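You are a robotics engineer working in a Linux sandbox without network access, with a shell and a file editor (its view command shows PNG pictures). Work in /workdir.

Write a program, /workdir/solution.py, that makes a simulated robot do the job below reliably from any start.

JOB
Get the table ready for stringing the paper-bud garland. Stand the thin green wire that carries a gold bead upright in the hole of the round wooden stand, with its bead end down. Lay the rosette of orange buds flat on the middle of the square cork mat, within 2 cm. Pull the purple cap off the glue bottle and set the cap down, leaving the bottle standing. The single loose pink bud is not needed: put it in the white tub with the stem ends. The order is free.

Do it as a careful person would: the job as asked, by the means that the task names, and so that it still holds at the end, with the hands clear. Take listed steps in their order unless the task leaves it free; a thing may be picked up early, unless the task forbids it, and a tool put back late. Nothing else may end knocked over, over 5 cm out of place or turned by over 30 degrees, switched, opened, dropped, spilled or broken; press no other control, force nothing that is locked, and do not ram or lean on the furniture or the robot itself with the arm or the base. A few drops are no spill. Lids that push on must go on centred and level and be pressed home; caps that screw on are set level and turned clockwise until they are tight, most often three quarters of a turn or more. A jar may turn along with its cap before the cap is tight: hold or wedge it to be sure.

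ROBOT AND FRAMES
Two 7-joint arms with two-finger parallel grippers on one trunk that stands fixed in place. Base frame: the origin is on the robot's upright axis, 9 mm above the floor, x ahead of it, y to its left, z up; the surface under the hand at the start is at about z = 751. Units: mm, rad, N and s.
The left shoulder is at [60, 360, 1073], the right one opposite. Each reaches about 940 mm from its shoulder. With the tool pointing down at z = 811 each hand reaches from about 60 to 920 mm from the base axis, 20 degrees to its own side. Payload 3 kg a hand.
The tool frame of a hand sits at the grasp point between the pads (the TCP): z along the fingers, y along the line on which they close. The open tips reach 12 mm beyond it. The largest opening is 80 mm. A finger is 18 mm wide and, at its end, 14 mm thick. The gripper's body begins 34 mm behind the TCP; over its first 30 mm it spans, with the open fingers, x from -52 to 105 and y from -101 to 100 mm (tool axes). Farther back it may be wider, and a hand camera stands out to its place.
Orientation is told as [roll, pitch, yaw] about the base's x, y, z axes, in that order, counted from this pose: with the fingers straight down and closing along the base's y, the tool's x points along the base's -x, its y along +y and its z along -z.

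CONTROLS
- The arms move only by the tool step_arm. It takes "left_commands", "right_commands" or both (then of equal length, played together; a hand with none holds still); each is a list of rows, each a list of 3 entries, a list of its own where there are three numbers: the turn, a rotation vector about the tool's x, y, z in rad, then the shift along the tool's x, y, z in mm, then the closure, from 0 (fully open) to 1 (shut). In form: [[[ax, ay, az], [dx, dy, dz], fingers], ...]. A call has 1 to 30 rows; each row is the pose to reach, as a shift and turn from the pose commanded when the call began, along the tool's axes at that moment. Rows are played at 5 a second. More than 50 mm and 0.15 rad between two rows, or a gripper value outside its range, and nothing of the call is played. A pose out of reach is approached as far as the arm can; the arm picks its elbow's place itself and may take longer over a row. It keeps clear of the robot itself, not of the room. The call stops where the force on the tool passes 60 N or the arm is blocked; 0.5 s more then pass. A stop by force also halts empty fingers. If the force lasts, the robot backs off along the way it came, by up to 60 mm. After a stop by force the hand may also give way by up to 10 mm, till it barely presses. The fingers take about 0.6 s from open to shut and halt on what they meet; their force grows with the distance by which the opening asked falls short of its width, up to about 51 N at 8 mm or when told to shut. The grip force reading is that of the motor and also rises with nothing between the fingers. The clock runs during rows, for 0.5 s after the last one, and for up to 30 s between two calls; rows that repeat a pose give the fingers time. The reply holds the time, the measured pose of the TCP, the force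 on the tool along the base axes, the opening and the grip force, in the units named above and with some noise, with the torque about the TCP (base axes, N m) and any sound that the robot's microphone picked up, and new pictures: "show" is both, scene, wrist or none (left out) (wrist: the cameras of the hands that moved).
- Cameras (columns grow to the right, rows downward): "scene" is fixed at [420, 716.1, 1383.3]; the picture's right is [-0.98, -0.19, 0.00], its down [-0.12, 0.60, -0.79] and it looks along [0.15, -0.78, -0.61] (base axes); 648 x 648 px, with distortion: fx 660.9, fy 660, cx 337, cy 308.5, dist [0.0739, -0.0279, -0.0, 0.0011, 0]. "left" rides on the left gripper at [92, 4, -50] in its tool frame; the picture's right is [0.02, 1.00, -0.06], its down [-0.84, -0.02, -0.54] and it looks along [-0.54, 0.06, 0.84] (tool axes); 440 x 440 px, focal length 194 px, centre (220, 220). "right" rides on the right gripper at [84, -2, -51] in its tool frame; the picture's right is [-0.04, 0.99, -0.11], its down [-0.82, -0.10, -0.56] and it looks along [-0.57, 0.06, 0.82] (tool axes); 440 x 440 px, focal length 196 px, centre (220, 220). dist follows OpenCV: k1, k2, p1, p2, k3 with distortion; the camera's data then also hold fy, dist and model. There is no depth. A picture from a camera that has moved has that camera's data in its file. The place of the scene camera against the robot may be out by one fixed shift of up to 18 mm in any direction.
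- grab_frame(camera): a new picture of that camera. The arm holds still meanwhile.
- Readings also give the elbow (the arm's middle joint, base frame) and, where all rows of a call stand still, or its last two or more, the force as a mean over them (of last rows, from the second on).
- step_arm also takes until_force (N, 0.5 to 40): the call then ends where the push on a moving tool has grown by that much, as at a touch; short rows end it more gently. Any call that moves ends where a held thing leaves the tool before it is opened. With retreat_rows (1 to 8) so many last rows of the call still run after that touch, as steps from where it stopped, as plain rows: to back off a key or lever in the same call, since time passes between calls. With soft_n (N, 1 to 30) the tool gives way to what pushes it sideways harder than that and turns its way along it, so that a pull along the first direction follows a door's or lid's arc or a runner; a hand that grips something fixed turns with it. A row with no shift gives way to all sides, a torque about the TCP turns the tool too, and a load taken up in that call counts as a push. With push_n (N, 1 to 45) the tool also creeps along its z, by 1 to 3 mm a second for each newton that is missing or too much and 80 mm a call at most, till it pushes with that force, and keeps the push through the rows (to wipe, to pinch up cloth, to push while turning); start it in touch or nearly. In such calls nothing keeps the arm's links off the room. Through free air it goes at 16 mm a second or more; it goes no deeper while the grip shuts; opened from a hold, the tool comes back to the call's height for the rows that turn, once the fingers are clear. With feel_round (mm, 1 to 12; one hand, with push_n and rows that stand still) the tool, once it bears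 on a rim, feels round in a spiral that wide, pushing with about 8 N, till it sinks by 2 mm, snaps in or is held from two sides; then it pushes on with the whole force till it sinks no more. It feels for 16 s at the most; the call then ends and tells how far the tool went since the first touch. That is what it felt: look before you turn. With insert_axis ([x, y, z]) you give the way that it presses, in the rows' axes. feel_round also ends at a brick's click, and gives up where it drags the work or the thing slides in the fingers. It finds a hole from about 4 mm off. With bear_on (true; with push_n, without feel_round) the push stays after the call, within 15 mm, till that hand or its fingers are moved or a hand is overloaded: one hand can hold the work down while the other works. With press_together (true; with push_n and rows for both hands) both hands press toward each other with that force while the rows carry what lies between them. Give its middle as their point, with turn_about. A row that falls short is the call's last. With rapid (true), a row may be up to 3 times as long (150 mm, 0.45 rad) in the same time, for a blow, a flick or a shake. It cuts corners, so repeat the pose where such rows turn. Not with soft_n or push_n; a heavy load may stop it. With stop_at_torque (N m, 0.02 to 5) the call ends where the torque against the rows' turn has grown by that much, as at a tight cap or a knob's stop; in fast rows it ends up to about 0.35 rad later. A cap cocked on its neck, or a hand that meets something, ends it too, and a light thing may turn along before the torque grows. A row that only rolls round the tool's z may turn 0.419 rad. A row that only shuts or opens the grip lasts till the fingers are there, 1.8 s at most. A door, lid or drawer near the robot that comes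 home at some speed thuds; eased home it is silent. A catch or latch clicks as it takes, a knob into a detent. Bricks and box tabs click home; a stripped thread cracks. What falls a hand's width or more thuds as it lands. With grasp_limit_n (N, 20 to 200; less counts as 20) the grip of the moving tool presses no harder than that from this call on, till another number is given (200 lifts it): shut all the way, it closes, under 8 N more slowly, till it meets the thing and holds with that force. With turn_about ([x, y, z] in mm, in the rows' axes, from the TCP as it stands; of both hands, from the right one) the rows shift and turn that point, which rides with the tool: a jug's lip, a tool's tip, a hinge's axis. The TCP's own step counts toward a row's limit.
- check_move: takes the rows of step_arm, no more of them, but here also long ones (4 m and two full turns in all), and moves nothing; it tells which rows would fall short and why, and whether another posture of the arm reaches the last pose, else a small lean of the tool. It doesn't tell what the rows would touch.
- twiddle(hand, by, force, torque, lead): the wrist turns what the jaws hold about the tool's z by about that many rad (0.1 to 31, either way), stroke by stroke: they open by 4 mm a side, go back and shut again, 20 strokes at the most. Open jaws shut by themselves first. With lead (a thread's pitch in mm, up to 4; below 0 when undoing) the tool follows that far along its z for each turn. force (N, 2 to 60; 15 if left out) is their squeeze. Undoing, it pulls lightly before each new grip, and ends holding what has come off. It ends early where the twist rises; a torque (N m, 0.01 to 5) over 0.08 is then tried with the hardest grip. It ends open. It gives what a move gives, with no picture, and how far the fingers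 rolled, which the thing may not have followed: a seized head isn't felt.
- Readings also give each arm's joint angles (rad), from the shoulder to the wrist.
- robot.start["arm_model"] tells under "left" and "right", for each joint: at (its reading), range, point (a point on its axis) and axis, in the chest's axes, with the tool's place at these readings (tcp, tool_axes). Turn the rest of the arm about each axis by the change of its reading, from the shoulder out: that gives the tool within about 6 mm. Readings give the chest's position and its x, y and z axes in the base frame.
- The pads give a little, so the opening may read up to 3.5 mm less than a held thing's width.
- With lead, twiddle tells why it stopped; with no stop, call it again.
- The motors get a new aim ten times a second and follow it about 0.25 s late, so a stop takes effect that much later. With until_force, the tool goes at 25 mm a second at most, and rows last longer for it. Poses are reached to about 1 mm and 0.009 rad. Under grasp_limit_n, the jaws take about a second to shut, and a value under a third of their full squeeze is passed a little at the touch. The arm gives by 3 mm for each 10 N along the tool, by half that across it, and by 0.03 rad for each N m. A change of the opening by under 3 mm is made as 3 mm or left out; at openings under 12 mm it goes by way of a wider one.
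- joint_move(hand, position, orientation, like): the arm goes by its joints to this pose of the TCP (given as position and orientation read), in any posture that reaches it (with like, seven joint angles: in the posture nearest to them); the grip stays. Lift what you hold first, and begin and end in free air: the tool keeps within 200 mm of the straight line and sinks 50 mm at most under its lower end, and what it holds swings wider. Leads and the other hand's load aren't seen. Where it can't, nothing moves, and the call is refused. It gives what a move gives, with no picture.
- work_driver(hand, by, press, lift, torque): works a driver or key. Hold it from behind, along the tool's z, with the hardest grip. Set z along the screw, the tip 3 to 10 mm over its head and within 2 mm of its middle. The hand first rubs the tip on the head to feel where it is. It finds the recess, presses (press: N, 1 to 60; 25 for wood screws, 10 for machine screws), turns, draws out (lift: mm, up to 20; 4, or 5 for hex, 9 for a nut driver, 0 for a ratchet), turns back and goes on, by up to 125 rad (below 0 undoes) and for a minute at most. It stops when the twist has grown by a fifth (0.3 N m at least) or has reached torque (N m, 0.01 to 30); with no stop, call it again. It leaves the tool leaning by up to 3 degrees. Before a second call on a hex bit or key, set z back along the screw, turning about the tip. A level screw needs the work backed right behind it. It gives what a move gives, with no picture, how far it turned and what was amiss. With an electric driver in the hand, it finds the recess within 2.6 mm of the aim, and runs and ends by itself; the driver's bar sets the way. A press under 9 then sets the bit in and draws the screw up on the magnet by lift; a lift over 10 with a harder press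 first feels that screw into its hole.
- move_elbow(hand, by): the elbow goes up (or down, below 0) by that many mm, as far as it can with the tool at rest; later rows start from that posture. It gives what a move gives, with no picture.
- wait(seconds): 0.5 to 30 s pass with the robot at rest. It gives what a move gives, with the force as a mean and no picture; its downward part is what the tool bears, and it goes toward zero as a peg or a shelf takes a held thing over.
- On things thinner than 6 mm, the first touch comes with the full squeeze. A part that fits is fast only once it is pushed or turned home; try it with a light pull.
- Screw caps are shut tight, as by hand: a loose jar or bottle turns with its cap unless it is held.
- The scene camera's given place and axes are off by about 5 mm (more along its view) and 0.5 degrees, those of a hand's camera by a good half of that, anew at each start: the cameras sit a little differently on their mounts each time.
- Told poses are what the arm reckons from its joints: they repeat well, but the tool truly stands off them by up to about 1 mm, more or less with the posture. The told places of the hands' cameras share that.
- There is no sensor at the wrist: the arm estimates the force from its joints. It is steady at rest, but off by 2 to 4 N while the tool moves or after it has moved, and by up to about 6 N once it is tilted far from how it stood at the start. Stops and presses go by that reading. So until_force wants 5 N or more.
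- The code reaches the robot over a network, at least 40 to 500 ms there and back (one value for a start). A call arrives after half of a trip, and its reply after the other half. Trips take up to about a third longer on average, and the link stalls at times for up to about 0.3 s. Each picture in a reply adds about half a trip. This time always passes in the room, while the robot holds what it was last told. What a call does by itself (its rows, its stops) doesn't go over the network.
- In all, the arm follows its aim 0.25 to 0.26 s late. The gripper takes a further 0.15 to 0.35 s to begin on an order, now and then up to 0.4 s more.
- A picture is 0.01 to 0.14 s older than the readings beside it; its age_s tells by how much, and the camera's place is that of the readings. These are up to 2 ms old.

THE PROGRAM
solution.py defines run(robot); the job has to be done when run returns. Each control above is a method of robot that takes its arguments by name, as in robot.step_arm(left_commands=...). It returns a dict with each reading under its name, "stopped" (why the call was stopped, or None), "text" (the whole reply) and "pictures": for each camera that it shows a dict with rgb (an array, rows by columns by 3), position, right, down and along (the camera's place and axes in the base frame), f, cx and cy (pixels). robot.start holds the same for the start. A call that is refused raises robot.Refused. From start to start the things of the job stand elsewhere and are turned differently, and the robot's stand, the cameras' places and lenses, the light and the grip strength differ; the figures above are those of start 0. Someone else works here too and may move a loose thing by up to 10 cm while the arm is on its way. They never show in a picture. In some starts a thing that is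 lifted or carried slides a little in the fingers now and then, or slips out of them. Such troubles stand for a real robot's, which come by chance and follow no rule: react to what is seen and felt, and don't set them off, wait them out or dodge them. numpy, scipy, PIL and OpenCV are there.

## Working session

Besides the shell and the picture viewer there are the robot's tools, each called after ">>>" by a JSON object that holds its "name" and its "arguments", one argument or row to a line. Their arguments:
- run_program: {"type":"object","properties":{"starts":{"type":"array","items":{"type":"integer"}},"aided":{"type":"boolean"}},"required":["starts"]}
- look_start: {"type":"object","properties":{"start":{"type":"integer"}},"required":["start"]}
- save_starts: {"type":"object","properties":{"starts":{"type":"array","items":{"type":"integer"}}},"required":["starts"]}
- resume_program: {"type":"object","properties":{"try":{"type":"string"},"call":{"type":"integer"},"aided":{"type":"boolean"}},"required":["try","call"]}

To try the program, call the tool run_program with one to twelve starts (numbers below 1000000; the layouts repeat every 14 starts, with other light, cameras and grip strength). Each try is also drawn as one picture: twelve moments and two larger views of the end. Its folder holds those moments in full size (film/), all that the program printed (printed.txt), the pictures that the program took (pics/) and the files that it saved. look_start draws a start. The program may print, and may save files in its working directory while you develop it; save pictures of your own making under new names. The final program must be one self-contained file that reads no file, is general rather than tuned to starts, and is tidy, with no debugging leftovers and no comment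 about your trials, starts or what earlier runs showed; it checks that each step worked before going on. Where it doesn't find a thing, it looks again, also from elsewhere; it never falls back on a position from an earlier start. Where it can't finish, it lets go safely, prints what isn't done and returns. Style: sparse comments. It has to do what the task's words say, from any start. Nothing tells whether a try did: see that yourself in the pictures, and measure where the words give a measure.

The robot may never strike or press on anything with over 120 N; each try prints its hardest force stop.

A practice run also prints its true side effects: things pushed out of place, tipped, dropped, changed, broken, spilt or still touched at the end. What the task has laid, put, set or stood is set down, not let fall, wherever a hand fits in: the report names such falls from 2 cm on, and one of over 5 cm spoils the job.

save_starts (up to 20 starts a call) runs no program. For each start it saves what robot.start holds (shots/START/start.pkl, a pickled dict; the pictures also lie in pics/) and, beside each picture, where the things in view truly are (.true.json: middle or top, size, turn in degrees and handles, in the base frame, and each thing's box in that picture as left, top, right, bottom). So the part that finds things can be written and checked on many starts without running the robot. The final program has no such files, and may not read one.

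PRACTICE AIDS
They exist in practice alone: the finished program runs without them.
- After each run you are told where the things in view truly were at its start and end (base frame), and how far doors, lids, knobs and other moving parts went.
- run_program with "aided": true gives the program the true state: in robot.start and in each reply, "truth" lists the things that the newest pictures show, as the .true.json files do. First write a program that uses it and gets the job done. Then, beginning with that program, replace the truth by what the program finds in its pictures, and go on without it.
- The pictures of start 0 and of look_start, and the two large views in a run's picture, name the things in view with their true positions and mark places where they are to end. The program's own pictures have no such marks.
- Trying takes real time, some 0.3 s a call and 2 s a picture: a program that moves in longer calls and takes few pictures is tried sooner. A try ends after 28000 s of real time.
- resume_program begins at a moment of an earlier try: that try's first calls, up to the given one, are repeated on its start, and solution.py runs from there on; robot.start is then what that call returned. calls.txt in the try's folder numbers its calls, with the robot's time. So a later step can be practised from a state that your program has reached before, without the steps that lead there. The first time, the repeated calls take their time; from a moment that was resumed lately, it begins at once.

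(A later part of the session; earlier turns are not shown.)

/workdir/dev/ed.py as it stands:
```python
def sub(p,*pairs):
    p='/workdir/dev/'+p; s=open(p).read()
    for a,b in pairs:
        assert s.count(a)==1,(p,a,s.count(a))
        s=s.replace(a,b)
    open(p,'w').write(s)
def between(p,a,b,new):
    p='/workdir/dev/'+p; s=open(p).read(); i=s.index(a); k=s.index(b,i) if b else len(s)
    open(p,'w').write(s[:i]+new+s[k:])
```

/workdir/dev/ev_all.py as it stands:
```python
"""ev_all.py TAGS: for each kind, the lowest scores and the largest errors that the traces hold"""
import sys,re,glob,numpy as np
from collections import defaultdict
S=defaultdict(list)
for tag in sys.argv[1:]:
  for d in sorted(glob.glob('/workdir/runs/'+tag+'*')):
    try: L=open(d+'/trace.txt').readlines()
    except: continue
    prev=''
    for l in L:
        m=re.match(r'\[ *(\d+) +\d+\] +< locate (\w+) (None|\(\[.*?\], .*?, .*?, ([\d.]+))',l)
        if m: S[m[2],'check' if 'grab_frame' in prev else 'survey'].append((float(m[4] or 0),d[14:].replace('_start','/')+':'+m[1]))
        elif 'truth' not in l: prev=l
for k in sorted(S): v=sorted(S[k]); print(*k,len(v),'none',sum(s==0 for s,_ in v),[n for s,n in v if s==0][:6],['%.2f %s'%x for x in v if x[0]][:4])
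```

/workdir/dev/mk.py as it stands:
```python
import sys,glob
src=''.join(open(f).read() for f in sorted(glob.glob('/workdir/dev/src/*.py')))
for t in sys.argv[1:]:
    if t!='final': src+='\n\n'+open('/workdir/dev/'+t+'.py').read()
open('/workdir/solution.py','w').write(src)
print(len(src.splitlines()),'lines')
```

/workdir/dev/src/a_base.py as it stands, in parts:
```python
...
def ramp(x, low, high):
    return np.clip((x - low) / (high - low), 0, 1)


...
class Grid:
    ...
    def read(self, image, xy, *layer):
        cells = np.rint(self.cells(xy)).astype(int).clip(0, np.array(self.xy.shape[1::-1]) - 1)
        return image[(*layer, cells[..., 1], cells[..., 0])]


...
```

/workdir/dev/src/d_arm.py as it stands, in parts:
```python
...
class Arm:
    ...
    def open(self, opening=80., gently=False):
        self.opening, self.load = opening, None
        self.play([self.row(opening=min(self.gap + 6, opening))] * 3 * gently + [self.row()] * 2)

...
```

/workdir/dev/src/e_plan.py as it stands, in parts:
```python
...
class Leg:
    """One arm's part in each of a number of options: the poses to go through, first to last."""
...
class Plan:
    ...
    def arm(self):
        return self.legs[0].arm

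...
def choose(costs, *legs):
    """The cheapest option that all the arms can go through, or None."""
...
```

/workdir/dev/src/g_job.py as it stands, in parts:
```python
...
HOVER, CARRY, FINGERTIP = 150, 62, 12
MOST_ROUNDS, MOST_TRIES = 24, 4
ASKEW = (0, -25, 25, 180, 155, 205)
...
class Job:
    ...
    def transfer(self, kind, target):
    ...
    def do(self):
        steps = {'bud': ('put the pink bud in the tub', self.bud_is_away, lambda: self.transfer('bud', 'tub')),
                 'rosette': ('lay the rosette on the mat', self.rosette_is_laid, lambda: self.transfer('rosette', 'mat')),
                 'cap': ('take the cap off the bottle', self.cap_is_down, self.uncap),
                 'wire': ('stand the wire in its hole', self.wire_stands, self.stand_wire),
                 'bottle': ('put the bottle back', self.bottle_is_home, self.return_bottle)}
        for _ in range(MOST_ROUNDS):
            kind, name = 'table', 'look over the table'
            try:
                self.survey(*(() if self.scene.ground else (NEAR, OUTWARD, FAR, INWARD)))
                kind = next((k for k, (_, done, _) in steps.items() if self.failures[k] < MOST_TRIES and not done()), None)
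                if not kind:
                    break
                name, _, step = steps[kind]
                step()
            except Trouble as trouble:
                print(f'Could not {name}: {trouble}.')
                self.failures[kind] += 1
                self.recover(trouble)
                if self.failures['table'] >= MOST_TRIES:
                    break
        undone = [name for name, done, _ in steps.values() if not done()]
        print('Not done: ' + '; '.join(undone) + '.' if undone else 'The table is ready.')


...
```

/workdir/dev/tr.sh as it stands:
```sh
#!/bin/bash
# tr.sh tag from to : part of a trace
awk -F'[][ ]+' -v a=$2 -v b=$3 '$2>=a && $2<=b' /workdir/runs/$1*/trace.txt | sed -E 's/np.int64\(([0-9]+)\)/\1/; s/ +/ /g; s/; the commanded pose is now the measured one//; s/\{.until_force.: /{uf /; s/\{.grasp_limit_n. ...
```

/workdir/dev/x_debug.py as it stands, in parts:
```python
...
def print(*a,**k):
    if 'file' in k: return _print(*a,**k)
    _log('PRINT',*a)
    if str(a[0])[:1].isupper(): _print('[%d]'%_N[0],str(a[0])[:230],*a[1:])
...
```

```bash
cd /workdir/dev && ./tr.sh 045_start7 8 114 140 | grep -E "cap|plan|touch_down|PRINT|gl " | grep -v "grasp_plan left"| cut -c1-130 | head -70
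```

```text
14 < locate cap ([673.9, -251.9], 5.0, 0, 0.85, 'lying') (0.1s)
14 >> uncap
14 >> fetch_cap
14 < taking_plan left None (0.0s)
14 < slant_plan left cap None (0.0s)
14 < taking_plan right None (0.1s)
14 < slant_plan right cap None (0.1s)
14 < taking_plan left None (0.0s)
14 < taking_plan right ('right', 19.9, 2, [0.2, 0.4, 0.0, 2.0, -0.0, 0.8, 0.1]) (0.2s)
14 < grasp_plan right cap ('right', 19.9, 2, [0.2, 0.4, 0.0, 2.0, -0.0, 0.8, 0.1]) (0.2s)
14 < taking_plan right ('right', 19.9, 2, [0.2, 0.4, 0.0, 2.0, -0.0, 0.8, 0.1]) (0.2s)
14 < grasp_plan right cap ('right', 19.9, 2, [0.2, 0.4, 0.0, 2.0, -0.0, 0.8, 0.1]) (0.2s)
17 < locate cap ([673.1, -251.3], 10.0, 0, 0.95, 'lying') (0.0s)
19 < locate cap ([672.7, -250.9], 10.0, 0, 0.99, 'lying') (0.0s)
21 < locate cap ([673.0, -250.9], 10.0, 0, 0.97, 'lying') (0.0s)
23 < touch_down right -0.0 (3.9s)
25 r 4 {gl 20} [ 665.6 -252.1 779.2] gap 11.2 15.6 F [-0.4 -0.6 -1.6] 
25 truth cap [669.0, -252.0, 771.0] 103.0 93 
26 truth cap [669.0, -251.0, 820.0] 103.0 93 inhand [-3.2 -0.2 7.9]
26 < cap_rest_plan right ('right', 28.2, 37, [0.0, 0.4, 0.1, 2.2, -0.1, 0.5, -0.6]) (0.5s)
27 truth cap [617.0, -304.0, 813.0] 133.0 93 inhand [-3.2 -0.7 7.9]
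28 truth cap [617.0, -302.0, 791.0] 133.0 93 inhand [-3.4 -0.4 8.3]
29 truth cap [617.0, -302.0, 771.0] 133.0 93 inhand [-3.3 0. 8.1]
29 < touch_down right -0.1 (9.2s)
33 < locate cap ([618.6, -301.4], 40.0, 0, 0.93, 'lying') (0.0s)
41 < locate cap ([618.8, -300.9], 45.0, 0, 0.95, 'lying') (0.1s)
41 >> uncap
41 >> fetch_cap
41 < taking_plan left None (0.0s)
41 < slant_plan left cap None (0.0s)
41 < taking_plan right ('right', 25.4, 0, [-0.1, 0.3, 0.2, 2.2, -0.1, 0.7, -0.6]) (0.1s)
41 < slant_plan right cap ('right', 25.4, 0, [-0.1, 0.3, 0.2, 2.2, -0.1, 0.7, -0.6]) (0.1s)
41 < taking_plan right ('right', 25.4, 0, [-0.1, 0.3, 0.2, 2.2, -0.1, 0.7, -0.6]) (0.1s)
41 < slant_plan right cap ('right', 25.4, 0, [-0.1, 0.3, 0.2, 2.2, -0.1, 0.7, -0.6]) (0.1s)
44 < locate cap ([618.4, -301.4], 45.0, 0, 1.0, 'lying') (0.0s)
46 < locate cap ([618.8, -300.5], 45.0, 0, 1.0, 'lying') (0.0s)
48 < touch_down right -0.1 (3.6s)
50 r 4 {gl 20} [ 614.2 -304.8 782. ] gap 10.4 18.3 F [-0.5 1.7 -0.8] 
50 truth cap [617.0, -302.0, 771.0] 134.0 93 
51 truth cap [642.0, -250.0, 771.0] 47.0 93 inhand [-25.8 18.8 72.8]
51 PRINT Could not take the cap off the bottle: the right hand stopped in row 4 (right hand): the held thing left the tool.
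52 truth cap [642.0, -251.0, 771.0] 47.0 93 
62 < locate cap ([643.2, -250.9], 315.0, 0, 0.9, 'lying') (0.1s)
62 >> uncap
62 >> fetch_cap
62 < taking_plan left None (0.0s)
62 < slant_plan left cap None (0.0s)
62 < taking_plan right None (0.0s)
62 < slant_plan right cap None (0.0s)
62 < taking_plan left None (0.0s)
62 < taking_plan right ('right', 15.5, 0, [0.2, 0.3, 0.0, 2.1, -0.0, 0.8, 1.0]) (0.2s)
62 < grasp_plan right cap ('right', 15.5, 0, [0.2, 0.3, 0.0, 2.1, -0.0, 0.8, 1.0]) (0.2s)
62 < taking_plan right ('right', 15.5, 0, [0.2, 0.3, 0.0, 2.1, -0.0, 0.8, 1.0]) (0.2s)
62 < grasp_plan right cap ('right', 15.5, 0, [0.2, 0.3, 0.0, 2.1, -0.0, 0.8, 1.0]) (0.2s)
65 < locate cap ([643.5, -250.7], 320.0, 0, 1.0, 'lying') (0.0s)
67 < locate cap ([643.3, -250.5], 320.0, 0, 0.98, 'lying') (0.0s)
69 < locate cap ([642.6, -250.7], 320.0, 0, 1.0, 'lying') (0.0s)
71 < touch_down right -0.1 (3.5s)
73 r 4 {gl 20} [ 642.8 -250.7 779.3] gap 11.7 18.4 F [ 0.9 -0.6 -1.5] 
73 truth cap [642.0, -250.0, 771.0] 50.0 93 
74 truth cap [642.0, -250.0, 820.0] 50.0 93 inhand [0.8 0.2 8.4]
74 < cap_rest_plan right ('right', 33.8, 39, [0.1, 0.5, 0.1, 2.2, -0.0, 0.5, -0.7]) (0.9s)
75 truth cap [620.0, -279.0, 813.0] 138.0 93 inhand [0.2 0.4 7.9]
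76 truth cap [619.0, -281.0, 791.0] 139.0 93 inhand [ 0.9 -0.1 8.1]
77 truth cap [620.0, -281.0, 771.0] 139.0 93 inhand [ 0.4 -0.2 8.2]
77 < touch_down right -0.1 (6.9s)
78 truth cap [619.0, -281.0, 771.0] 139.0 93 
81 < locate cap ([620.4, -279.3], 50.0, 0, 0.93, 'lying') (0.0s)
89 < locate cap ([620.3, -279.7], 50.0, 0, 0.92, 'lying') (0.1s)
89 >> uncap
```

```bash
cd /workdir/dev
cat > lint.py <<'E'
import glob,re,ast
src=''.join(open(f).read() for f in sorted(glob.glob('/workdir/dev/src/*.py')))
for l in src.splitlines():
    if len(l)>120: print(len(l),l.strip()[:110])
names=set()
for n in ast.walk(ast.parse(src)):
    if isinstance(n,(ast.FunctionDef,ast.ClassDef)): names.add(n.name)
    elif isinstance(n,ast.Name) and isinstance(n.ctx,ast.Store): names.add(n.id)
    elif isinstance(n,ast.Attribute) and isinstance(n.ctx,ast.Store): names.add(n.attr)
    elif isinstance(n,ast.alias): names.add(n.asname or n.name)
print('unused:',[n for n in names if len(re.findall(r'\b'+n+r'\b',src))<2])
E
python lint.py
```

```text
121 cost += .7 * abs(postures[:, 0] - self.arm.joints).sum(1) + 60 * ramp(chain.room(postures).min((1, 2)), .14, .
121 plans.append(choose([costs[k] + abs(yaw + 85) / 10 for k, yaw in options], Leg(holder, holds, obstacles, 80),
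122 'rosette': ('lay the rosette on the mat', self.rosette_is_laid, lambda: self.transfer('rosette', 'mat')),
123 kind = next((k for k, (_, done, _) in steps.items() if self.failures[k] < MOST_TRIES and not done()), None)
unused: ['__getitem__']
```

```bash
cd /workdir/dev && python - <<'E'
from ed import *
sub('src/e_plan.py',("self.arm.joints).sum(1) + 60 * ramp(","self.arm.joints).sum(1)\n        cost += 60 * ramp("))
sub('src/g_job.py',("""            plans.append(choose([costs[k] + abs(yaw + 85) / 10 for k, yaw in options], Leg(holder, holds, obstacles, 80),
""","""            plans.append(choose([costs[k] + abs(yaw + 85) / 10 for k, yaw in options],
                                Leg(holder, holds, obstacles, 80),
"""),("MOST_ROUNDS, MOST_TRIES = 24, 4","MOST_ROUNDS, MOST_TRIES = 28, 5"),
("""        steps = {'bud': ('put the pink bud in the tub', self.bud_is_away, lambda: self.transfer('bud', 'tub')),
                 'rosette': ('lay the rosette on the mat', self.rosette_is_laid, lambda: self.transfer('rosette', 'mat')),
                 'cap': ('take the cap off the bottle', self.cap_is_down, self.uncap),
                 'wire': ('stand the wire in its hole', self.wire_stands, self.stand_wire),
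                 'bottle': ('put the bottle back', self.bottle_is_home, self.return_bottle)}
""","""        steps = {
            'bud': ('put the pink bud in the tub', self.bud_is_away, lambda: self.transfer('bud', 'tub')),
            'rosette': ('lay the rosette on the mat', self.rosette_is_laid, lambda: self.transfer('rosette', 'mat')),
            'cap': ('pull the cap off and set it down', self.cap_is_down, self.uncap),
            'wire': ('stand the wire in its hole', self.wire_stands, self.stand_wire),
            'bottle': ('put the bottle back', self.bottle_is_home, self.return_bottle),
        }
"""),("kind = next((k for k, (_, done, _) in steps.items() if self.failures[k] < MOST_TRIES and not done()), None)","""kind = next((kind for kind, (_, done, _) in steps.items()
                             if self.failures[kind] < MOST_TRIES and not done()), None)"""))
E
python lint.py; python fake.py these 3; python mk.py x_debug
```

```text
unused: ['__getitem__']
3 OK 5s 96 calls {}
1863 lines
```

>>> {"name": "run_program", "arguments": {
  "starts": [101,102,103,104,105,106,107,108,109,110,111,113],
  "aided": true
}}

```text
start 101: the program ran to its end; ended at 245 s after 146 calls; force stops 0; side effects: none; picture: runs/046_start101/film.png
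truly, at the start (base frame, mm): garland wire middle [456.0, 92.0, 769.0], turned -104.0 degrees; wire stand middle [825.0, -27.0, 779.0], turned 11.0 degrees; bud rosette middle [592.0, -114.0, 769.0], turned 45.0 degrees; cork mat top [670.0, 22.0, 771.0], turned -95.0 degrees; glue bottle middle [672.0, -166.0, 827.0], turned -162.0 degrees; dyed paper bud middle [496.0, 396.0, 767.0], turned 109.0 degrees; white tub middle [699.0, 212.0, 781.0], turned -82.0 degrees; glue cap middle [672.0, -166.0, 880.0], turned -162.0 degrees; awl middle [661.0, -308.0, 772.0], turned -85.0 degrees; cork mat middle [670.0, 22.0, 768.0], turned -92.0 degrees; white card disc middle [723.0, 109.0, 765.0], turned -83.0 degrees; white card disc middle [756.0, 159.0, 765.0], turned -85.0 degrees; white card disc middle [752.0, 97.0, 765.0], turned -76.0 degrees; white card disc middle [762.0, 123.0, 765.0], turned -92.0 degrees; medium-stemmed paper bud middle [725.0, 370.0, 772.0], turned 65.0 degrees; printed card disc middle [756.0, 95.0, 765.0], turned -76.0 degrees
truly, at the end (base frame, mm): garland wire middle [826.0, -28.0, 839.0], turned 39.0 degrees; wire stand middle [826.0, -28.0, 779.0], turned 11.0 degrees; bud rosette middle [669.0, 23.0, 775.0], turned 59.0 degrees; cork mat top [670.0, 22.0, 771.0], turned -95.0 degrees; glue bottle middle [673.0, -167.0, 827.0], turned -162.0 degrees; dyed paper bud middle [690.0, 224.0, 768.0], turned 128.0 degrees; white tub middle [699.0, 212.0, 781.0], turned -82.0 degrees; steel dish middle [615.0, 568.0, 777.0], turned -85.0 degrees
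truly, parts that move: desk fan vanes turns from 0 (shut) to 180 (open) degrees: 0 at the start, 0 to 0 on the way, 0 at the end
[146] The table is ready.

start 102: the program ran to its end; ended at 350 s after 188 calls; force stops 0; side effects: none; picture: runs/046_start102/film.png
truly, at the start (base frame, mm): garland wire middle [486.0, 53.0, 770.0], turned -86.0 degrees; wire stand middle [915.0, 20.0, 780.0], turned -117.0 degrees; bud rosette middle [449.0, -54.0, 770.0], turned 6.0 degrees; cork mat top [690.0, -24.0, 772.0], turned -98.0 degrees; glue bottle middle [643.0, -230.0, 828.0], turned 83.0 degrees; dyed paper bud middle [601.0, 242.0, 769.0], turned -126.0 degrees; white tub middle [713.0, 152.0, 782.0], turned -90.0 degrees; glue cap middle [643.0, -230.0, 882.0], turned 83.0 degrees; medium-stemmed paper bud middle [762.0, 303.0, 774.0], turned 62.0 degrees; awl middle [661.0, -370.0, 774.0], turned -88.0 degrees; cork mat middle [690.0, -24.0, 769.0], turned -95.0 degrees; long-stemmed paper bud middle [782.0, 287.0, 774.0], turned -12.0 degrees; medium-stemmed paper bud middle [786.0, 294.0, 774.0], turned -32.0 degrees; medium-stemmed paper bud middle [776.0, 348.0, 774.0], turned -68.0 degrees; medium-stemmed paper bud middle [771.0, 375.0, 774.0], turned -38.0 degrees; steel dish middle [663.0, 506.0, 780.0], turned -88.0 degrees
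truly, at the end (base frame, mm): garland wire middle [906.0, 49.0, 841.0], turned 55.0 degrees; wire stand middle [907.0, 49.0, 780.0], turned -114.0 degrees; bud rosette middle [691.0, -23.0, 776.0], turned -21.0 degrees; cork mat top [690.0, -24.0, 772.0], turned -98.0 degrees; glue bottle middle [644.0, -230.0, 828.0], turned 83.0 degrees; dyed paper bud middle [707.0, 141.0, 770.0], turned -117.0 degrees; white tub middle [713.0, 152.0, 782.0], turned -90.0 degrees; steel dish middle [663.0, 506.0, 780.0], turned -88.0 degrees; awl middle [661.0, -370.0, 774.0], turned -88.0 degrees
truly, parts that move: desk fan vanes turns from 0 (shut) to 180 (open) degrees: 0 at the start, 0 to 0 on the way, 0 at the end; thread drawer slides from 0 (shut) to 300 (open) mm: 0 at the start, 0 to 0 on the way, 0 at the end; desk fan speed dial turns from 0 (shut) to 120 (open) degrees: 0 at the start, 0 to 0 on the way, 0 at the end
[188] The table is ready.

start 103: the program ran to its end; ended at 290 s after 166 calls; force stops 0; side effects: none; picture: runs/046_start103/film.png
truly, at the start (base frame, mm): garland wire middle [403.0, 131.0, 772.0], turned -84.0 degrees; wire stand middle [585.0, -78.0, 782.0], turned -19.0 degrees; bud rosette middle [356.0, 35.0, 772.0], turned 160.0 degrees; cork mat top [617.0, 85.0, 774.0], turned -73.0 degrees; glue bottle middle [493.0, -19.0, 830.0], turned -78.0 degrees; dyed paper bud middle [522.0, 290.0, 770.0], turned -30.0 degrees; white tub middle [649.0, 270.0, 784.0], turned -87.0 degrees; glue cap middle [493.0, -19.0, 884.0], turned -78.0 degrees; awl middle [550.0, -246.0, 775.0], turned -88.0 degrees; medium-stemmed paper bud middle [686.0, 441.0, 775.0], turned 85.0 degrees; long-stemmed paper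 bud middle [711.0, 435.0, 775.0], turned 11.0 degrees; medium-stemmed paper bud middle [711.0, 442.0, 775.0], turned -9.0 degrees; desk fan vanes middle [948.0, -179.0, 959.0], turned to 0.0 degrees (shut 0.0, open 180.0); bud rosette middle [798.0, -141.0, 776.0], turned -67.0 degrees; bud rosette middle [791.0, -75.0, 776.0], turned -84.0 degrees; white card disc middle [692.0, 208.0, 768.0], turned -84.0 degrees
truly, at the end (base frame, mm): garland wire middle [586.0, -76.0, 843.0], turned 160.0 degrees; wire stand middle [586.0, -76.0, 782.0], turned -19.0 degrees; bud rosette middle [616.0, 86.0, 778.0], turned -174.0 degrees; cork mat top [617.0, 85.0, 774.0], turned -73.0 degrees; glue bottle middle [493.0, -19.0, 830.0], turned -78.0 degrees; dyed paper bud middle [658.0, 275.0, 772.0], turned 33.0 degrees; white tub middle [649.0, 270.0, 784.0], turned -87.0 degrees; steel dish middle [558.0, 610.0, 781.0], turned -24.0 degrees; medium-stemmed paper bud middle [665.0, 511.0, 776.0], turned -15.0 degrees; long-stemmed paper bud middle [662.0, 539.0, 776.0], turned -136.0 degrees; glue cap middle [461.0, -222.0, 780.0], turned -82.0 degrees; long-stemmed paper bud middle [664.0, 534.0, 776.0], turned -149.0 degrees; medium-stemmed paper bud middle [681.0, 489.0, 776.0], turned -44.0 degrees; medium-stemmed paper bud middle [683.0, 508.0, 775.0], turned -32.0 degrees; medium-stemmed paper bud middle [683.0, 532.0, 782.0], turned -94.0 degrees; long-stemmed paper bud middle [678.0, 554.0, 775.0], turned -84.0 degrees
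truly, parts that move: desk fan vanes turns from 0 (shut) to 180 (open) degrees: 0 at the start, 0 to 0 on the way, 0 at the end; thread drawer slides from 0 (shut) to 300 (open) mm: 36.1 at the start, 36.1 to 36.1 on the way, 36.1 at the end
[166] The table is ready.

start 104: the program ran to its end; ended at 719 s after 337 calls; force stops 0; side effects: none; picture: runs/046_start104/film.png
truly, at the start (base frame, mm): garland wire middle [397.0, 49.0, 759.0], turned -74.0 degrees; wire stand middle [686.0, -168.0, 769.0], turned -90.0 degrees; bud rosette middle [448.0, -36.0, 759.0], turned -100.0 degrees; cork mat top [620.0, -48.0, 761.0], turned -107.0 degrees; glue bottle middle [704.0, -327.0, 817.0], turned -87.0 degrees; dyed paper bud middle [526.0, 229.0, 757.0], turned -129.0 degrees; white tub middle [651.0, 140.0, 771.0], turned -83.0 degrees; glue cap middle [704.0, -327.0, 870.0], turned -87.0 degrees; awl middle [644.0, -368.0, 762.0], turned -92.0 degrees; cork mat middle [620.0, -48.0, 758.0], turned -104.0 degrees; printed card disc middle [730.0, 103.0, 755.0], turned -76.0 degrees; white card disc middle [702.0, 46.0, 755.0], turned -123.0 degrees; long-stemmed paper bud middle [707.0, 284.0, 762.0], turned -13.0 degrees; white card disc middle [709.0, 32.0, 755.0], turned -116.0 degrees; printed card disc middle [710.0, 17.0, 757.0], turned -116.0 degrees; printed card disc middle [758.0, 103.0, 755.0], turned -88.0 degrees
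truly, at the end (base frame, mm): garland wire middle [687.0, -167.0, 829.0], turned 75.0 degrees; wire stand middle [686.0, -168.0, 769.0], turned -90.0 degrees; bud rosette middle [622.0, -48.0, 765.0], turned -122.0 degrees; cork mat top [620.0, -48.0, 761.0], turned -107.0 degrees; glue bottle middle [706.0, -325.0, 817.0], turned -70.0 degrees; dyed paper bud middle [642.0, 133.0, 758.0], turned -145.0 degrees; white tub middle [651.0, 140.0, 771.0], turned -83.0 degrees; steel dish middle [589.0, 504.0, 769.0], turned -88.0 degrees; printed card strip middle [609.0, 655.0, 755.0], turned -84.0 degrees; awl middle [643.0, -368.0, 762.0], turned -91.0 degrees; paper drawer middle [479.0, 551.0, 651.0], slid to 0.0 (shut 0.0, open 300.0); printed card strip middle [610.0, 710.0, 755.0], turned -91.0 degrees; punch button middle [734.0, 584.0, 799.0], slid to -0.0 (shut 0.0, open 8.0)
truly, parts that move: desk fan vanes turns from 0 (shut) to 180 (open) degrees: 0 at the start, 0 to 0 on the way, 0 at the end; paper drawer slides from 0 (shut) to 300 (open) mm: 0 at the start, 0 to 0 on the way, 0 at the end; punch button slides from 0 (shut) to 8 (open) mm: -0 at the start, -0 to -0 on the way, -0 at the end; thread drawer slides from 0 (shut) to 300 (open) mm: 0 at the start, 0 to 0 on the way, 0 at the end; desk fan speed dial turns from 0 (shut) to 120 (open) degrees: 0 at the start, 0 to 0 on the way, 0 at the end
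[111] Could not pull the cap off and set it down: the right hand stopped in row 6 (right hand): the held thing left the tool.
[140] Could not pull the cap off and set it down: there is no room to set the cap down.
[242] Could not stand the wire in its hole: the left hand stopped in row 5 (left hand): the held thing left the tool.
[337] The table is ready.

start 105: the program ran to its end; ended at 313 s after 188 calls; force stops 0; side effects: none; picture: runs/046_start105/film.png
truly, at the start (base frame, mm): garland wire middle [348.0, -32.0, 770.0], turned -99.0 degrees; wire stand middle [793.0, -48.0, 780.0], turned 8.0 degrees; bud rosette middle [403.0, -100.0, 770.0], turned -151.0 degrees; cork mat top [561.0, -119.0, 772.0], turned -74.0 degrees; glue bottle middle [469.0, -207.0, 828.0], turned 87.0 degrees; dyed paper bud middle [451.0, 141.0, 768.0], turned -69.0 degrees; white tub middle [575.0, 59.0, 782.0], turned -66.0 degrees; glue cap middle [469.0, -207.0, 881.0], turned 87.0 degrees; medium-stemmed paper bud middle [675.0, 209.0, 773.0], turned 110.0 degrees; long-stemmed paper bud middle [700.0, 214.0, 773.0], turned 36.0 degrees; printed card disc middle [653.0, 84.0, 766.0], turned -81.0 degrees; medium-stemmed paper bud middle [697.0, 221.0, 773.0], turned 16.0 degrees; short-stemmed paper bud middle [743.0, 207.0, 774.0], turned -58.0 degrees; medium-stemmed paper bud middle [650.0, 250.0, 774.0], turned -19.0 degrees; medium-stemmed paper bud middle [674.0, 262.0, 773.0], turned 123.0 degrees; long-stemmed paper bud middle [654.0, 258.0, 773.0], turned -176.0 degrees
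truly, at the end (base frame, mm): garland wire middle [793.0, -48.0, 840.0], turned 36.0 degrees; wire stand middle [793.0, -48.0, 780.0], turned 8.0 degrees; bud rosette middle [561.0, -119.0, 776.0], turned -30.0 degrees; cork mat top [560.0, -119.0, 772.0], turned -74.0 degrees; glue bottle middle [470.0, -207.0, 828.0], turned 87.0 degrees; dyed paper bud middle [580.0, 49.0, 770.0], turned -68.0 degrees; white tub middle [575.0, 59.0, 782.0], turned -66.0 degrees; awl middle [472.0, -432.0, 773.0], turned -35.0 degrees; steel dish middle [496.0, 417.0, 779.0], turned -58.0 degrees; printed card strip middle [515.0, 578.0, 766.0], turned -82.0 degrees; printed card strip middle [513.0, 633.0, 766.0], turned -89.0 degrees; punch button middle [642.0, 512.0, 810.0], slid to -0.0 (shut 0.0, open 8.0); disc punch middle [657.0, 513.0, 786.0], turned -86.0 degrees; medium-stemmed paper bud middle [626.0, 352.0, 774.0], turned -109.0 degrees; glue cap middle [560.0, -264.0, 778.0], turned 89.0 degrees; medium-stemmed paper bud middle [629.0, 347.0, 773.0], turned -125.0 degrees
truly, parts that move: desk fan vanes turns from 0 (shut) to 180 (open) degrees: 0 at the start, 0 to 0 on the way, 0 at the end; punch button slides from 0 (shut) to 8 (open) mm: -0 at the start, -0 to -0 on the way, -0 at the end; thread drawer slides from 0 (shut) to 300 (open) mm: 28 at the start, 28 to 28 on the way, 28 at the end
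[115] Could not pull the cap off and set it down: the cap is out of reach.
[188] The table is ready.

start 106: the program ran to its end; ended at 254 s after 146 calls; force stops 0; side effects: none; picture: runs/046_start106/film.png
truly, at the start (base frame, mm): garland wire middle [353.0, 48.0, 770.0], turned -102.0 degrees; wire stand middle [892.0, 59.0, 780.0], turned -121.0 degrees; bud rosette middle [381.0, 126.0, 770.0], turned -54.0 degrees; cork mat top [573.0, -63.0, 772.0], turned -111.0 degrees; glue bottle middle [562.0, -259.0, 828.0], turned 0.0 degrees; dyed paper bud middle [408.0, 234.0, 768.0], turned -37.0 degrees; white tub middle [627.0, 129.0, 782.0], turned -92.0 degrees; glue cap middle [562.0, -259.0, 881.0], turned 0.0 degrees; awl middle [496.0, -387.0, 773.0], turned -93.0 degrees; bud rosette middle [708.0, -301.0, 774.0], turned -76.0 degrees; bud rosette middle [711.0, -235.0, 774.0], turned -93.0 degrees; desk fan vanes middle [849.0, -364.0, 956.0], turned to 0.0 degrees (shut 0.0, open 180.0); steel tray middle [739.0, -270.0, 773.0], turned -93.0 degrees; bud rosette middle [770.0, -240.0, 774.0], turned -59.0 degrees; cork mat middle [573.0, -63.0, 769.0], turned -108.0 degrees; desk fan speed dial middle [842.0, -357.0, 813.0], turned to 0.0 degrees (shut 0.0, open 120.0)
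truly, at the end (base frame, mm): garland wire middle [892.0, 59.0, 840.0], turned 54.0 degrees; wire stand middle [892.0, 59.0, 780.0], turned -121.0 degrees; bud rosette middle [574.0, -63.0, 776.0], turned -125.0 degrees; cork mat top [573.0, -63.0, 772.0], turned -111.0 degrees; glue bottle middle [562.0, -259.0, 828.0], turned 0.0 degrees; dyed paper bud middle [634.0, 117.0, 771.0], turned -63.0 degrees; white tub middle [627.0, 129.0, 782.0], turned -92.0 degrees; awl middle [496.0, -387.0, 773.0], turned -93.0 degrees; steel dish middle [583.0, 486.0, 779.0], turned -93.0 degrees; glue cap middle [581.0, -358.0, 778.0], turned 2.0 degrees; printed card strip middle [616.0, 634.0, 766.0], turned -89.0 degrees; medium-stemmed paper bud middle [651.0, 350.0, 773.0], turned 21.0 degrees; printed card strip middle [622.0, 689.0, 766.0], turned -96.0 degrees; long-stemmed paper bud middle [656.0, 325.0, 773.0], turned -54.0 degrees; punch button middle [734.0, 552.0, 810.0], slid to -0.0 (shut 0.0, open 8.0); medium-stemmed paper bud middle [663.0, 328.0, 773.0], turned -74.0 degrees
truly, parts that move: desk fan vanes turns from 0 (shut) to 180 (open) degrees: 0 at the start, 0 to 0 on the way, 0 at the end; desk fan speed dial turns from 0 (shut) to 120 (open) degrees: 0 at the start, 0 to 0 on the way, 0 at the end; punch button slides from 0 (shut) to 8 (open) mm: -0 at the start, -0 to -0 on the way, -0 at the end
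[146] The table is ready.

start 107: the program ran to its end; ended at 348 s after 192 calls; force stops 0; side effects: none; picture: runs/046_start107/film.png
truly, at the start (base frame, mm): garland wire middle [455.0, 17.0, 764.0], turned -107.0 degrees; wire stand middle [604.0, -267.0, 774.0], turned -1.0 degrees; bud rosette middle [420.0, -132.0, 764.0], turned -96.0 degrees; cork mat top [630.0, -95.0, 766.0], turned -99.0 degrees; glue bottle middle [520.0, -74.0, 822.0], turned 98.0 degrees; dyed paper bud middle [553.0, 313.0, 763.0], turned 89.0 degrees; white tub middle [675.0, 89.0, 776.0], turned -70.0 degrees; glue cap middle [520.0, -74.0, 876.0], turned 98.0 degrees; awl middle [562.0, -418.0, 767.0], turned -95.0 degrees; medium-stemmed paper bud middle [751.0, 235.0, 768.0], turned 54.0 degrees; long-stemmed paper bud middle [769.0, 217.0, 767.0], turned -20.0 degrees; medium-stemmed paper bud middle [773.0, 223.0, 768.0], turned -40.0 degrees; printed card disc middle [716.0, 3.0, 760.0], turned -95.0 degrees; short-stemmed paper bud middle [788.0, 177.0, 768.0], turned -114.0 degrees; white card disc middle [723.0, 6.0, 761.0], turned -56.0 degrees; cork mat middle [630.0, -95.0, 763.0], turned -96.0 degrees
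truly, at the end (base frame, mm): garland wire middle [605.0, -266.0, 835.0], turned 8.0 degrees; wire stand middle [605.0, -267.0, 774.0], turned -1.0 degrees; bud rosette middle [629.0, -95.0, 770.0], turned 53.0 degrees; cork mat top [630.0, -95.0, 766.0], turned -99.0 degrees; glue bottle middle [521.0, -76.0, 822.0], turned 98.0 degrees; dyed paper bud middle [683.0, 97.0, 764.0], turned 49.0 degrees; white tub middle [675.0, 89.0, 776.0], turned -70.0 degrees; awl middle [561.0, -418.0, 767.0], turned -94.0 degrees; steel dish middle [680.0, 451.0, 773.0], turned -95.0 degrees; glue cap middle [481.0, 202.0, 772.0], turned 85.0 degrees
truly, parts that move: desk fan vanes turns from 0 (shut) to 180 (open) degrees: 0 at the start, 0 to 0 on the way, 0 at the end; desk fan speed dial turns from 0 (shut) to 120 (open) degrees: 0 at the start, 0 to 0 on the way, 0 at the end
[192] The table is ready.

start 108: the program ran to its end; ended at 326 s after 180 calls; force stops 0; side effects: none; picture: runs/046_start108/film.png
truly, at the start (base frame, mm): garland wire middle [479.0, 90.0, 772.0], turned -83.0 degrees; wire stand middle [938.0, 143.0, 782.0], turned 125.0 degrees; bud rosette middle [586.0, 7.0, 772.0], turned 89.0 degrees; cork mat top [687.0, 11.0, 774.0], turned -99.0 degrees; glue bottle middle [612.0, -124.0, 830.0], turned -11.0 degrees; dyed paper bud middle [568.0, 226.0, 771.0], turned 120.0 degrees; white tub middle [709.0, 190.0, 784.0], turned -74.0 degrees; glue cap middle [612.0, -124.0, 884.0], turned -11.0 degrees; medium-stemmed paper bud middle [735.0, 359.0, 776.0], turned 64.0 degrees; awl middle [657.0, -317.0, 775.0], turned -86.0 degrees; long-stemmed paper bud middle [756.0, 344.0, 775.0], turned -11.0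 degrees; medium-stemmed paper bud middle [759.0, 350.0, 776.0], turned -30.0 degrees; medium-stemmed paper bud middle [748.0, 405.0, 776.0], turned -66.0 degrees; medium-stemmed paper bud middle [742.0, 431.0, 776.0], turned -36.0 degrees; long-stemmed paper bud middle [756.0, 407.0, 775.0], turned 137.0 degrees; short-stemmed paper bud middle [781.0, 307.0, 776.0], turned -104.0 degrees
truly, at the end (base frame, mm): garland wire middle [940.0, 143.0, 843.0], turned 44.0 degrees; wire stand middle [940.0, 143.0, 782.0], turned 125.0 degrees; bud rosette middle [687.0, 10.0, 778.0], turned 65.0 degrees; cork mat top [687.0, 11.0, 774.0], turned -99.0 degrees; glue bottle middle [611.0, -124.0, 830.0], turned -11.0 degrees; dyed paper bud middle [701.0, 200.0, 772.0], turned 137.0 degrees; white tub middle [709.0, 190.0, 784.0], turned -74.0 degrees; steel dish middle [630.0, 559.0, 782.0], turned -86.0 degrees
truly, parts that move: desk fan vanes turns from 0 (shut) to 180 (open) degrees: 0 at the start, 0 to 0 on the way, 0 at the end
[180] The table is ready.

start 109: the program ran to its end; ended at 554 s after 294 calls; force stops 1, the hardest at 72 N; side effects: none; picture: runs/046_start109/film.png
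truly, at the start (base frame, mm): garland wire middle [387.0, 82.0, 764.0], turned -100.0 degrees; wire stand middle [843.0, -60.0, 774.0], turned -76.0 degrees; bud rosette middle [397.0, -120.0, 764.0], turned 109.0 degrees; cork mat top [594.0, 10.0, 766.0], turned -88.0 degrees; glue bottle middle [600.0, -110.0, 822.0], turned -12.0 degrees; dyed paper bud middle [541.0, 341.0, 763.0], turned 50.0 degrees; white tub middle [626.0, 215.0, 776.0], turned -88.0 degrees; glue cap middle [600.0, -110.0, 876.0], turned -12.0 degrees; awl middle [554.0, -329.0, 768.0], turned -90.0 degrees; desk fan vanes middle [905.0, -287.0, 951.0], turned to 0.0 degrees (shut 0.0, open 180.0); bud rosette middle [760.0, -232.0, 768.0], turned -73.0 degrees; bud rosette middle [760.0, -166.0, 768.0], turned -90.0 degrees; medium-stemmed paper bud middle [684.0, 339.0, 768.0], turned 59.0 degrees; long-stemmed paper bud middle [703.0, 322.0, 768.0], turned -15.0 degrees; medium-stemmed paper bud middle [707.0, 329.0, 768.0], turned -35.0 degrees; steel tray middle [790.0, -199.0, 767.0], turned -90.0 degrees
truly, at the end (base frame, mm): garland wire middle [844.0, -60.0, 835.0], turned 45.0 degrees; wire stand middle [843.0, -60.0, 774.0], turned -76.0 degrees; bud rosette middle [595.0, 9.0, 770.0], turned 110.0 degrees; cork mat top [594.0, 10.0, 766.0], turned -88.0 degrees; glue bottle middle [600.0, -112.0, 822.0], turned -7.0 degrees; dyed paper bud middle [637.0, 221.0, 764.0], turned 33.0 degrees; white tub middle [627.0, 215.0, 776.0], turned -88.0 degrees; awl middle [563.0, -330.0, 768.0], turned -99.0 degrees; medium-stemmed paper bud middle [696.0, 411.0, 768.0], turned -41.0 degrees; glue cap middle [441.0, -178.0, 772.0], turned 87.0 degrees
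truly, parts that move: desk fan vanes turns from 0 (shut) to 180 (open) degrees: 0 at the start, 0 to 0 on the way, 0 at the end; desk fan speed dial turns from 0 (shut) to 120 (open) degrees: 0 at the start, 0 to 0 on the way, 0 at the end
[95] Could not pull the cap off and set it down: the left hand stopped in row 3 (left hand): the force on the tool passed its limit at 72 N (the readings are from after the stop) (hand on the other arm).
[131] Could not pull the cap off and set it down: there is no room to set the cap down.
[162] Could not pull the cap off and set it down: the right hand stopped in row 5 (right hand): the held thing left the tool.
[294] The table is ready.

start 110: the program ran to its end; ended at 615 s after 293 calls; force stops 0; side effects: none; picture: runs/046_start110/film.png
truly, at the start (base frame, mm): garland wire middle [464.0, 136.0, 765.0], turned -89.0 degrees; wire stand middle [851.0, 52.0, 775.0], turned -100.0 degrees; bud rosette middle [443.0, 11.0, 765.0], turned 97.0 degrees; cork mat top [658.0, 70.0, 767.0], turned -76.0 degrees; glue bottle middle [752.0, -287.0, 823.0], turned 159.0 degrees; dyed paper bud middle [394.0, 450.0, 763.0], turned 47.0 degrees; white tub middle [673.0, 289.0, 777.0], turned -93.0 degrees; glue cap middle [752.0, -287.0, 877.0], turned 159.0 degrees; awl middle [661.0, -258.0, 768.0], turned -84.0 degrees; printed card disc middle [732.0, 190.0, 761.0], turned -45.0 degrees; white card disc middle [747.0, 211.0, 761.0], turned -84.0 degrees; medium-stemmed paper bud middle [712.0, 421.0, 768.0], turned 66.0 degrees; printed card disc middle [749.0, 180.0, 762.0], turned -137.0 degrees; long-stemmed paper bud middle [733.0, 407.0, 768.0], turned -8.0 degrees; short-stemmed paper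 bud middle [759.0, 371.0, 769.0], turned -102.0 degrees; white card disc middle [737.0, 142.0, 761.0], turned -51.0 degrees
truly, at the end (base frame, mm): garland wire middle [850.0, 51.0, 835.0], turned 61.0 degrees; wire stand middle [850.0, 51.0, 775.0], turned -100.0 degrees; bud rosette middle [655.0, 70.0, 771.0], turned 120.0 degrees; cork mat top [658.0, 70.0, 767.0], turned -76.0 degrees; glue bottle middle [752.0, -289.0, 823.0], turned 161.0 degrees; dyed paper bud middle [680.0, 297.0, 765.0], turned 58.0 degrees; white tub middle [673.0, 289.0, 777.0], turned -93.0 degrees; steel dish middle [598.0, 617.0, 775.0], turned -84.0 degrees; medium-stemmed paper bud middle [715.0, 494.0, 769.0], turned -34.0 degrees
truly, parts that move: desk fan vanes turns from 0 (shut) to 180 (open) degrees: 0 at the start, 0 to 0 on the way, 0 at the end; paper drawer slides from 0 (shut) to 300 (open) mm: 0 at the start, 0 to 0 on the way, 0 at the end; desk fan speed dial turns from 0 (shut) to 120 (open) degrees: 0 at the start, 0 to 0 on the way, 0 at the end
[83] Could not pull the cap off and set it down: the right hand stopped in row 17 (right hand): the held thing left the tool.
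[110] Could not pull the cap off and set it down: the right hand stopped in row 8 (right hand): the held thing left the tool.
[165] Could not pull the cap off and set it down: the left hand stopped in row 5 (left hand): the held thing left the tool.
[194] Could not pull the cap off and set it down: the right hand stopped in row 3 (right hand): the held thing left the tool.
[293] The table is ready.

start 111: the program ran to its end; ended at 748 s after 464 calls; force stops 0; side effects: none; picture: runs/046_start111/film.png
truly, at the start (base frame, mm): garland wire middle [302.0, -11.0, 772.0], turned -79.0 degrees; wire stand middle [516.0, -205.0, 782.0], turned 60.0 degrees; bud rosette middle [345.0, -230.0, 772.0], turned 97.0 degrees; cork mat top [506.0, -81.0, 774.0], turned -92.0 degrees; glue bottle middle [807.0, -136.0, 830.0], turned -83.0 degrees; dyed paper bud middle [507.0, 204.0, 770.0], turned -50.0 degrees; white tub middle [541.0, 100.0, 784.0], turned -69.0 degrees; short-stemmed paper bud middle [633.0, 187.0, 776.0], turned -109.0 degrees; long-stemmed paper bud middle [611.0, 225.0, 775.0], turned -15.0 degrees; medium-stemmed paper bud middle [592.0, 242.0, 775.0], turned 59.0 degrees; short-stemmed paper bud middle [654.0, 191.0, 775.0], turned -21.0 degrees; short-stemmed paper bud middle [654.0, 182.0, 776.0], turned 151.0 degrees; medium-stemmed paper bud middle [615.0, 232.0, 775.0], turned -35.0 degrees; short-stemmed paper bud middle [675.0, 184.0, 777.0], turned -9.0 degrees; short-stemmed paper bud middle [674.0, 200.0, 776.0], turned -87.0 degrees; short-stemmed paper bud middle [683.0, 181.0, 776.0], turned 121.0 degrees
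truly, at the end (base frame, mm): garland wire middle [522.0, -210.0, 842.0], turned 67.0 degrees; wire stand middle [522.0, -209.0, 782.0], turned 59.0 degrees; bud rosette middle [507.0, -83.0, 778.0], turned 105.0 degrees; cork mat top [506.0, -81.0, 774.0], turned -92.0 degrees; glue bottle middle [807.0, -136.0, 830.0], turned -83.0 degrees; dyed paper bud middle [546.0, 90.0, 771.0], turned -68.0 degrees; white tub middle [541.0, 100.0, 784.0], turned -69.0 degrees; steel dish middle [504.0, 451.0, 782.0], turned -91.0 degrees; awl middle [470.0, -387.0, 775.0], turned -38.0 degrees; punch button middle [652.0, 523.0, 812.0], slid to -0.0 (shut 0.0, open 8.0); disc punch middle [666.0, 523.0, 788.0], turned -91.0 degrees; medium-stemmed paper bud middle [604.0, 314.0, 775.0], turned -41.0 degrees; long-stemmed paper bud middle [614.0, 340.0, 776.0], turned -163.0 degrees; long-stemmed paper bud middle [613.0, 335.0, 776.0], turned -176.0 degrees; long-stemmed paper bud middle [635.0, 347.0, 775.0], turned -111.0 degrees; medium-stemmed paper bud middle [629.0, 324.0, 782.0], turned -121.0 degrees
truly, parts that move: desk fan vanes turns from 0 (shut) to 180 (open) degrees: 0 at the start, 0 to 0 on the way, 0 at the end; punch button slides from 0 (shut) to 8 (open) mm: -0 at the start, -0 to -0 on the way, -0 at the end; desk fan speed dial turns from 0 (shut) to 120 (open) degrees: 0 at the start, 0 to 0 on the way, 0 at the end
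[260] Could not stand the wire in its hole: the wire does not find the hole.
[322] Could not stand the wire in its hole: the wire does not stand.
[363] Could not stand the wire in its hole: the wire is not to be seen.
[399] Could not stand the wire in its hole: the wire is not to be seen.
[435] Could not stand the wire in its hole: the wire is not to be seen.
[464] Not done: stand the wire in its hole.

start 113: the program ran to its end; ended at 454 s after 283 calls; force stops 0; side effects: none; picture: runs/046_start113/film.png
truly, at the start (base frame, mm): garland wire middle [426.0, 105.0, 768.0], turned -102.0 degrees; wire stand middle [857.0, 15.0, 778.0], turned -86.0 degrees; bud rosette middle [391.0, -43.0, 768.0], turned 36.0 degrees; cork mat top [612.0, 15.0, 770.0], turned -79.0 degrees; glue bottle middle [749.0, -305.0, 826.0], turned 161.0 degrees; dyed paper bud middle [428.0, 307.0, 767.0], turned -49.0 degrees; white tub middle [639.0, 212.0, 780.0], turned -80.0 degrees; awl middle [588.0, -311.0, 772.0], turned -89.0 degrees; medium-stemmed paper bud middle [700.0, 360.0, 772.0], turned 61.0 degrees; long-stemmed paper bud middle [719.0, 344.0, 772.0], turned -13.0 degrees; glue cap middle [749.0, -305.0, 880.0], turned 161.0 degrees; medium-stemmed paper bud middle [723.0, 351.0, 772.0], turned -33.0 degrees; short-stemmed paper bud middle [742.0, 307.0, 772.0], turned -107.0 degrees; short-stemmed paper bud middle [763.0, 311.0, 772.0], turned -18.0 degrees; white card disc middle [716.0, 148.0, 764.0], turned -89.0 degrees; short-stemmed paper bud middle [764.0, 302.0, 772.0], turned 153.0 degrees
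truly, at the end (base frame, mm): garland wire middle [857.0, 16.0, 839.0], turned 50.0 degrees; wire stand middle [856.0, 16.0, 778.0], turned -86.0 degrees; bud rosette middle [611.0, 14.0, 774.0], turned 73.0 degrees; cork mat top [613.0, 15.0, 770.0], turned -79.0 degrees; glue bottle middle [748.0, -304.0, 826.0], turned 161.0 degrees; dyed paper bud middle [642.0, 203.0, 768.0], turned -80.0 degrees; white tub middle [639.0, 212.0, 780.0], turned -80.0 degrees; steel dish middle [604.0, 566.0, 779.0], turned -89.0 degrees; awl middle [588.0, -311.0, 772.0], turned -89.0 degrees; medium-stemmed paper bud middle [709.0, 433.0, 772.0], turned -39.0 degrees
truly, parts that move: desk fan vanes turns from 0 (shut) to 180 (open) degrees: 0 at the start, 0 to 0 on the way, 0 at the end; thread drawer slides from 0 (shut) to 300 (open) mm: 0 at the start, 0 to 0 on the way, 0 at the end; desk fan speed dial turns from 0 (shut) to 120 (open) degrees: 0 at the start, 0 to 0 on the way, 0 at the end
[56] Could not lay the rosette on the mat: the rosette did not come up with the fingers.
[81] Could not lay the rosette on the mat: the rosette did not come up with the fingers.
[106] Could not lay the rosette on the mat: the rosette did not come up with the fingers.
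[131] Could not lay the rosette on the mat: the rosette did not come up with the fingers.
[283] The table is ready.
```

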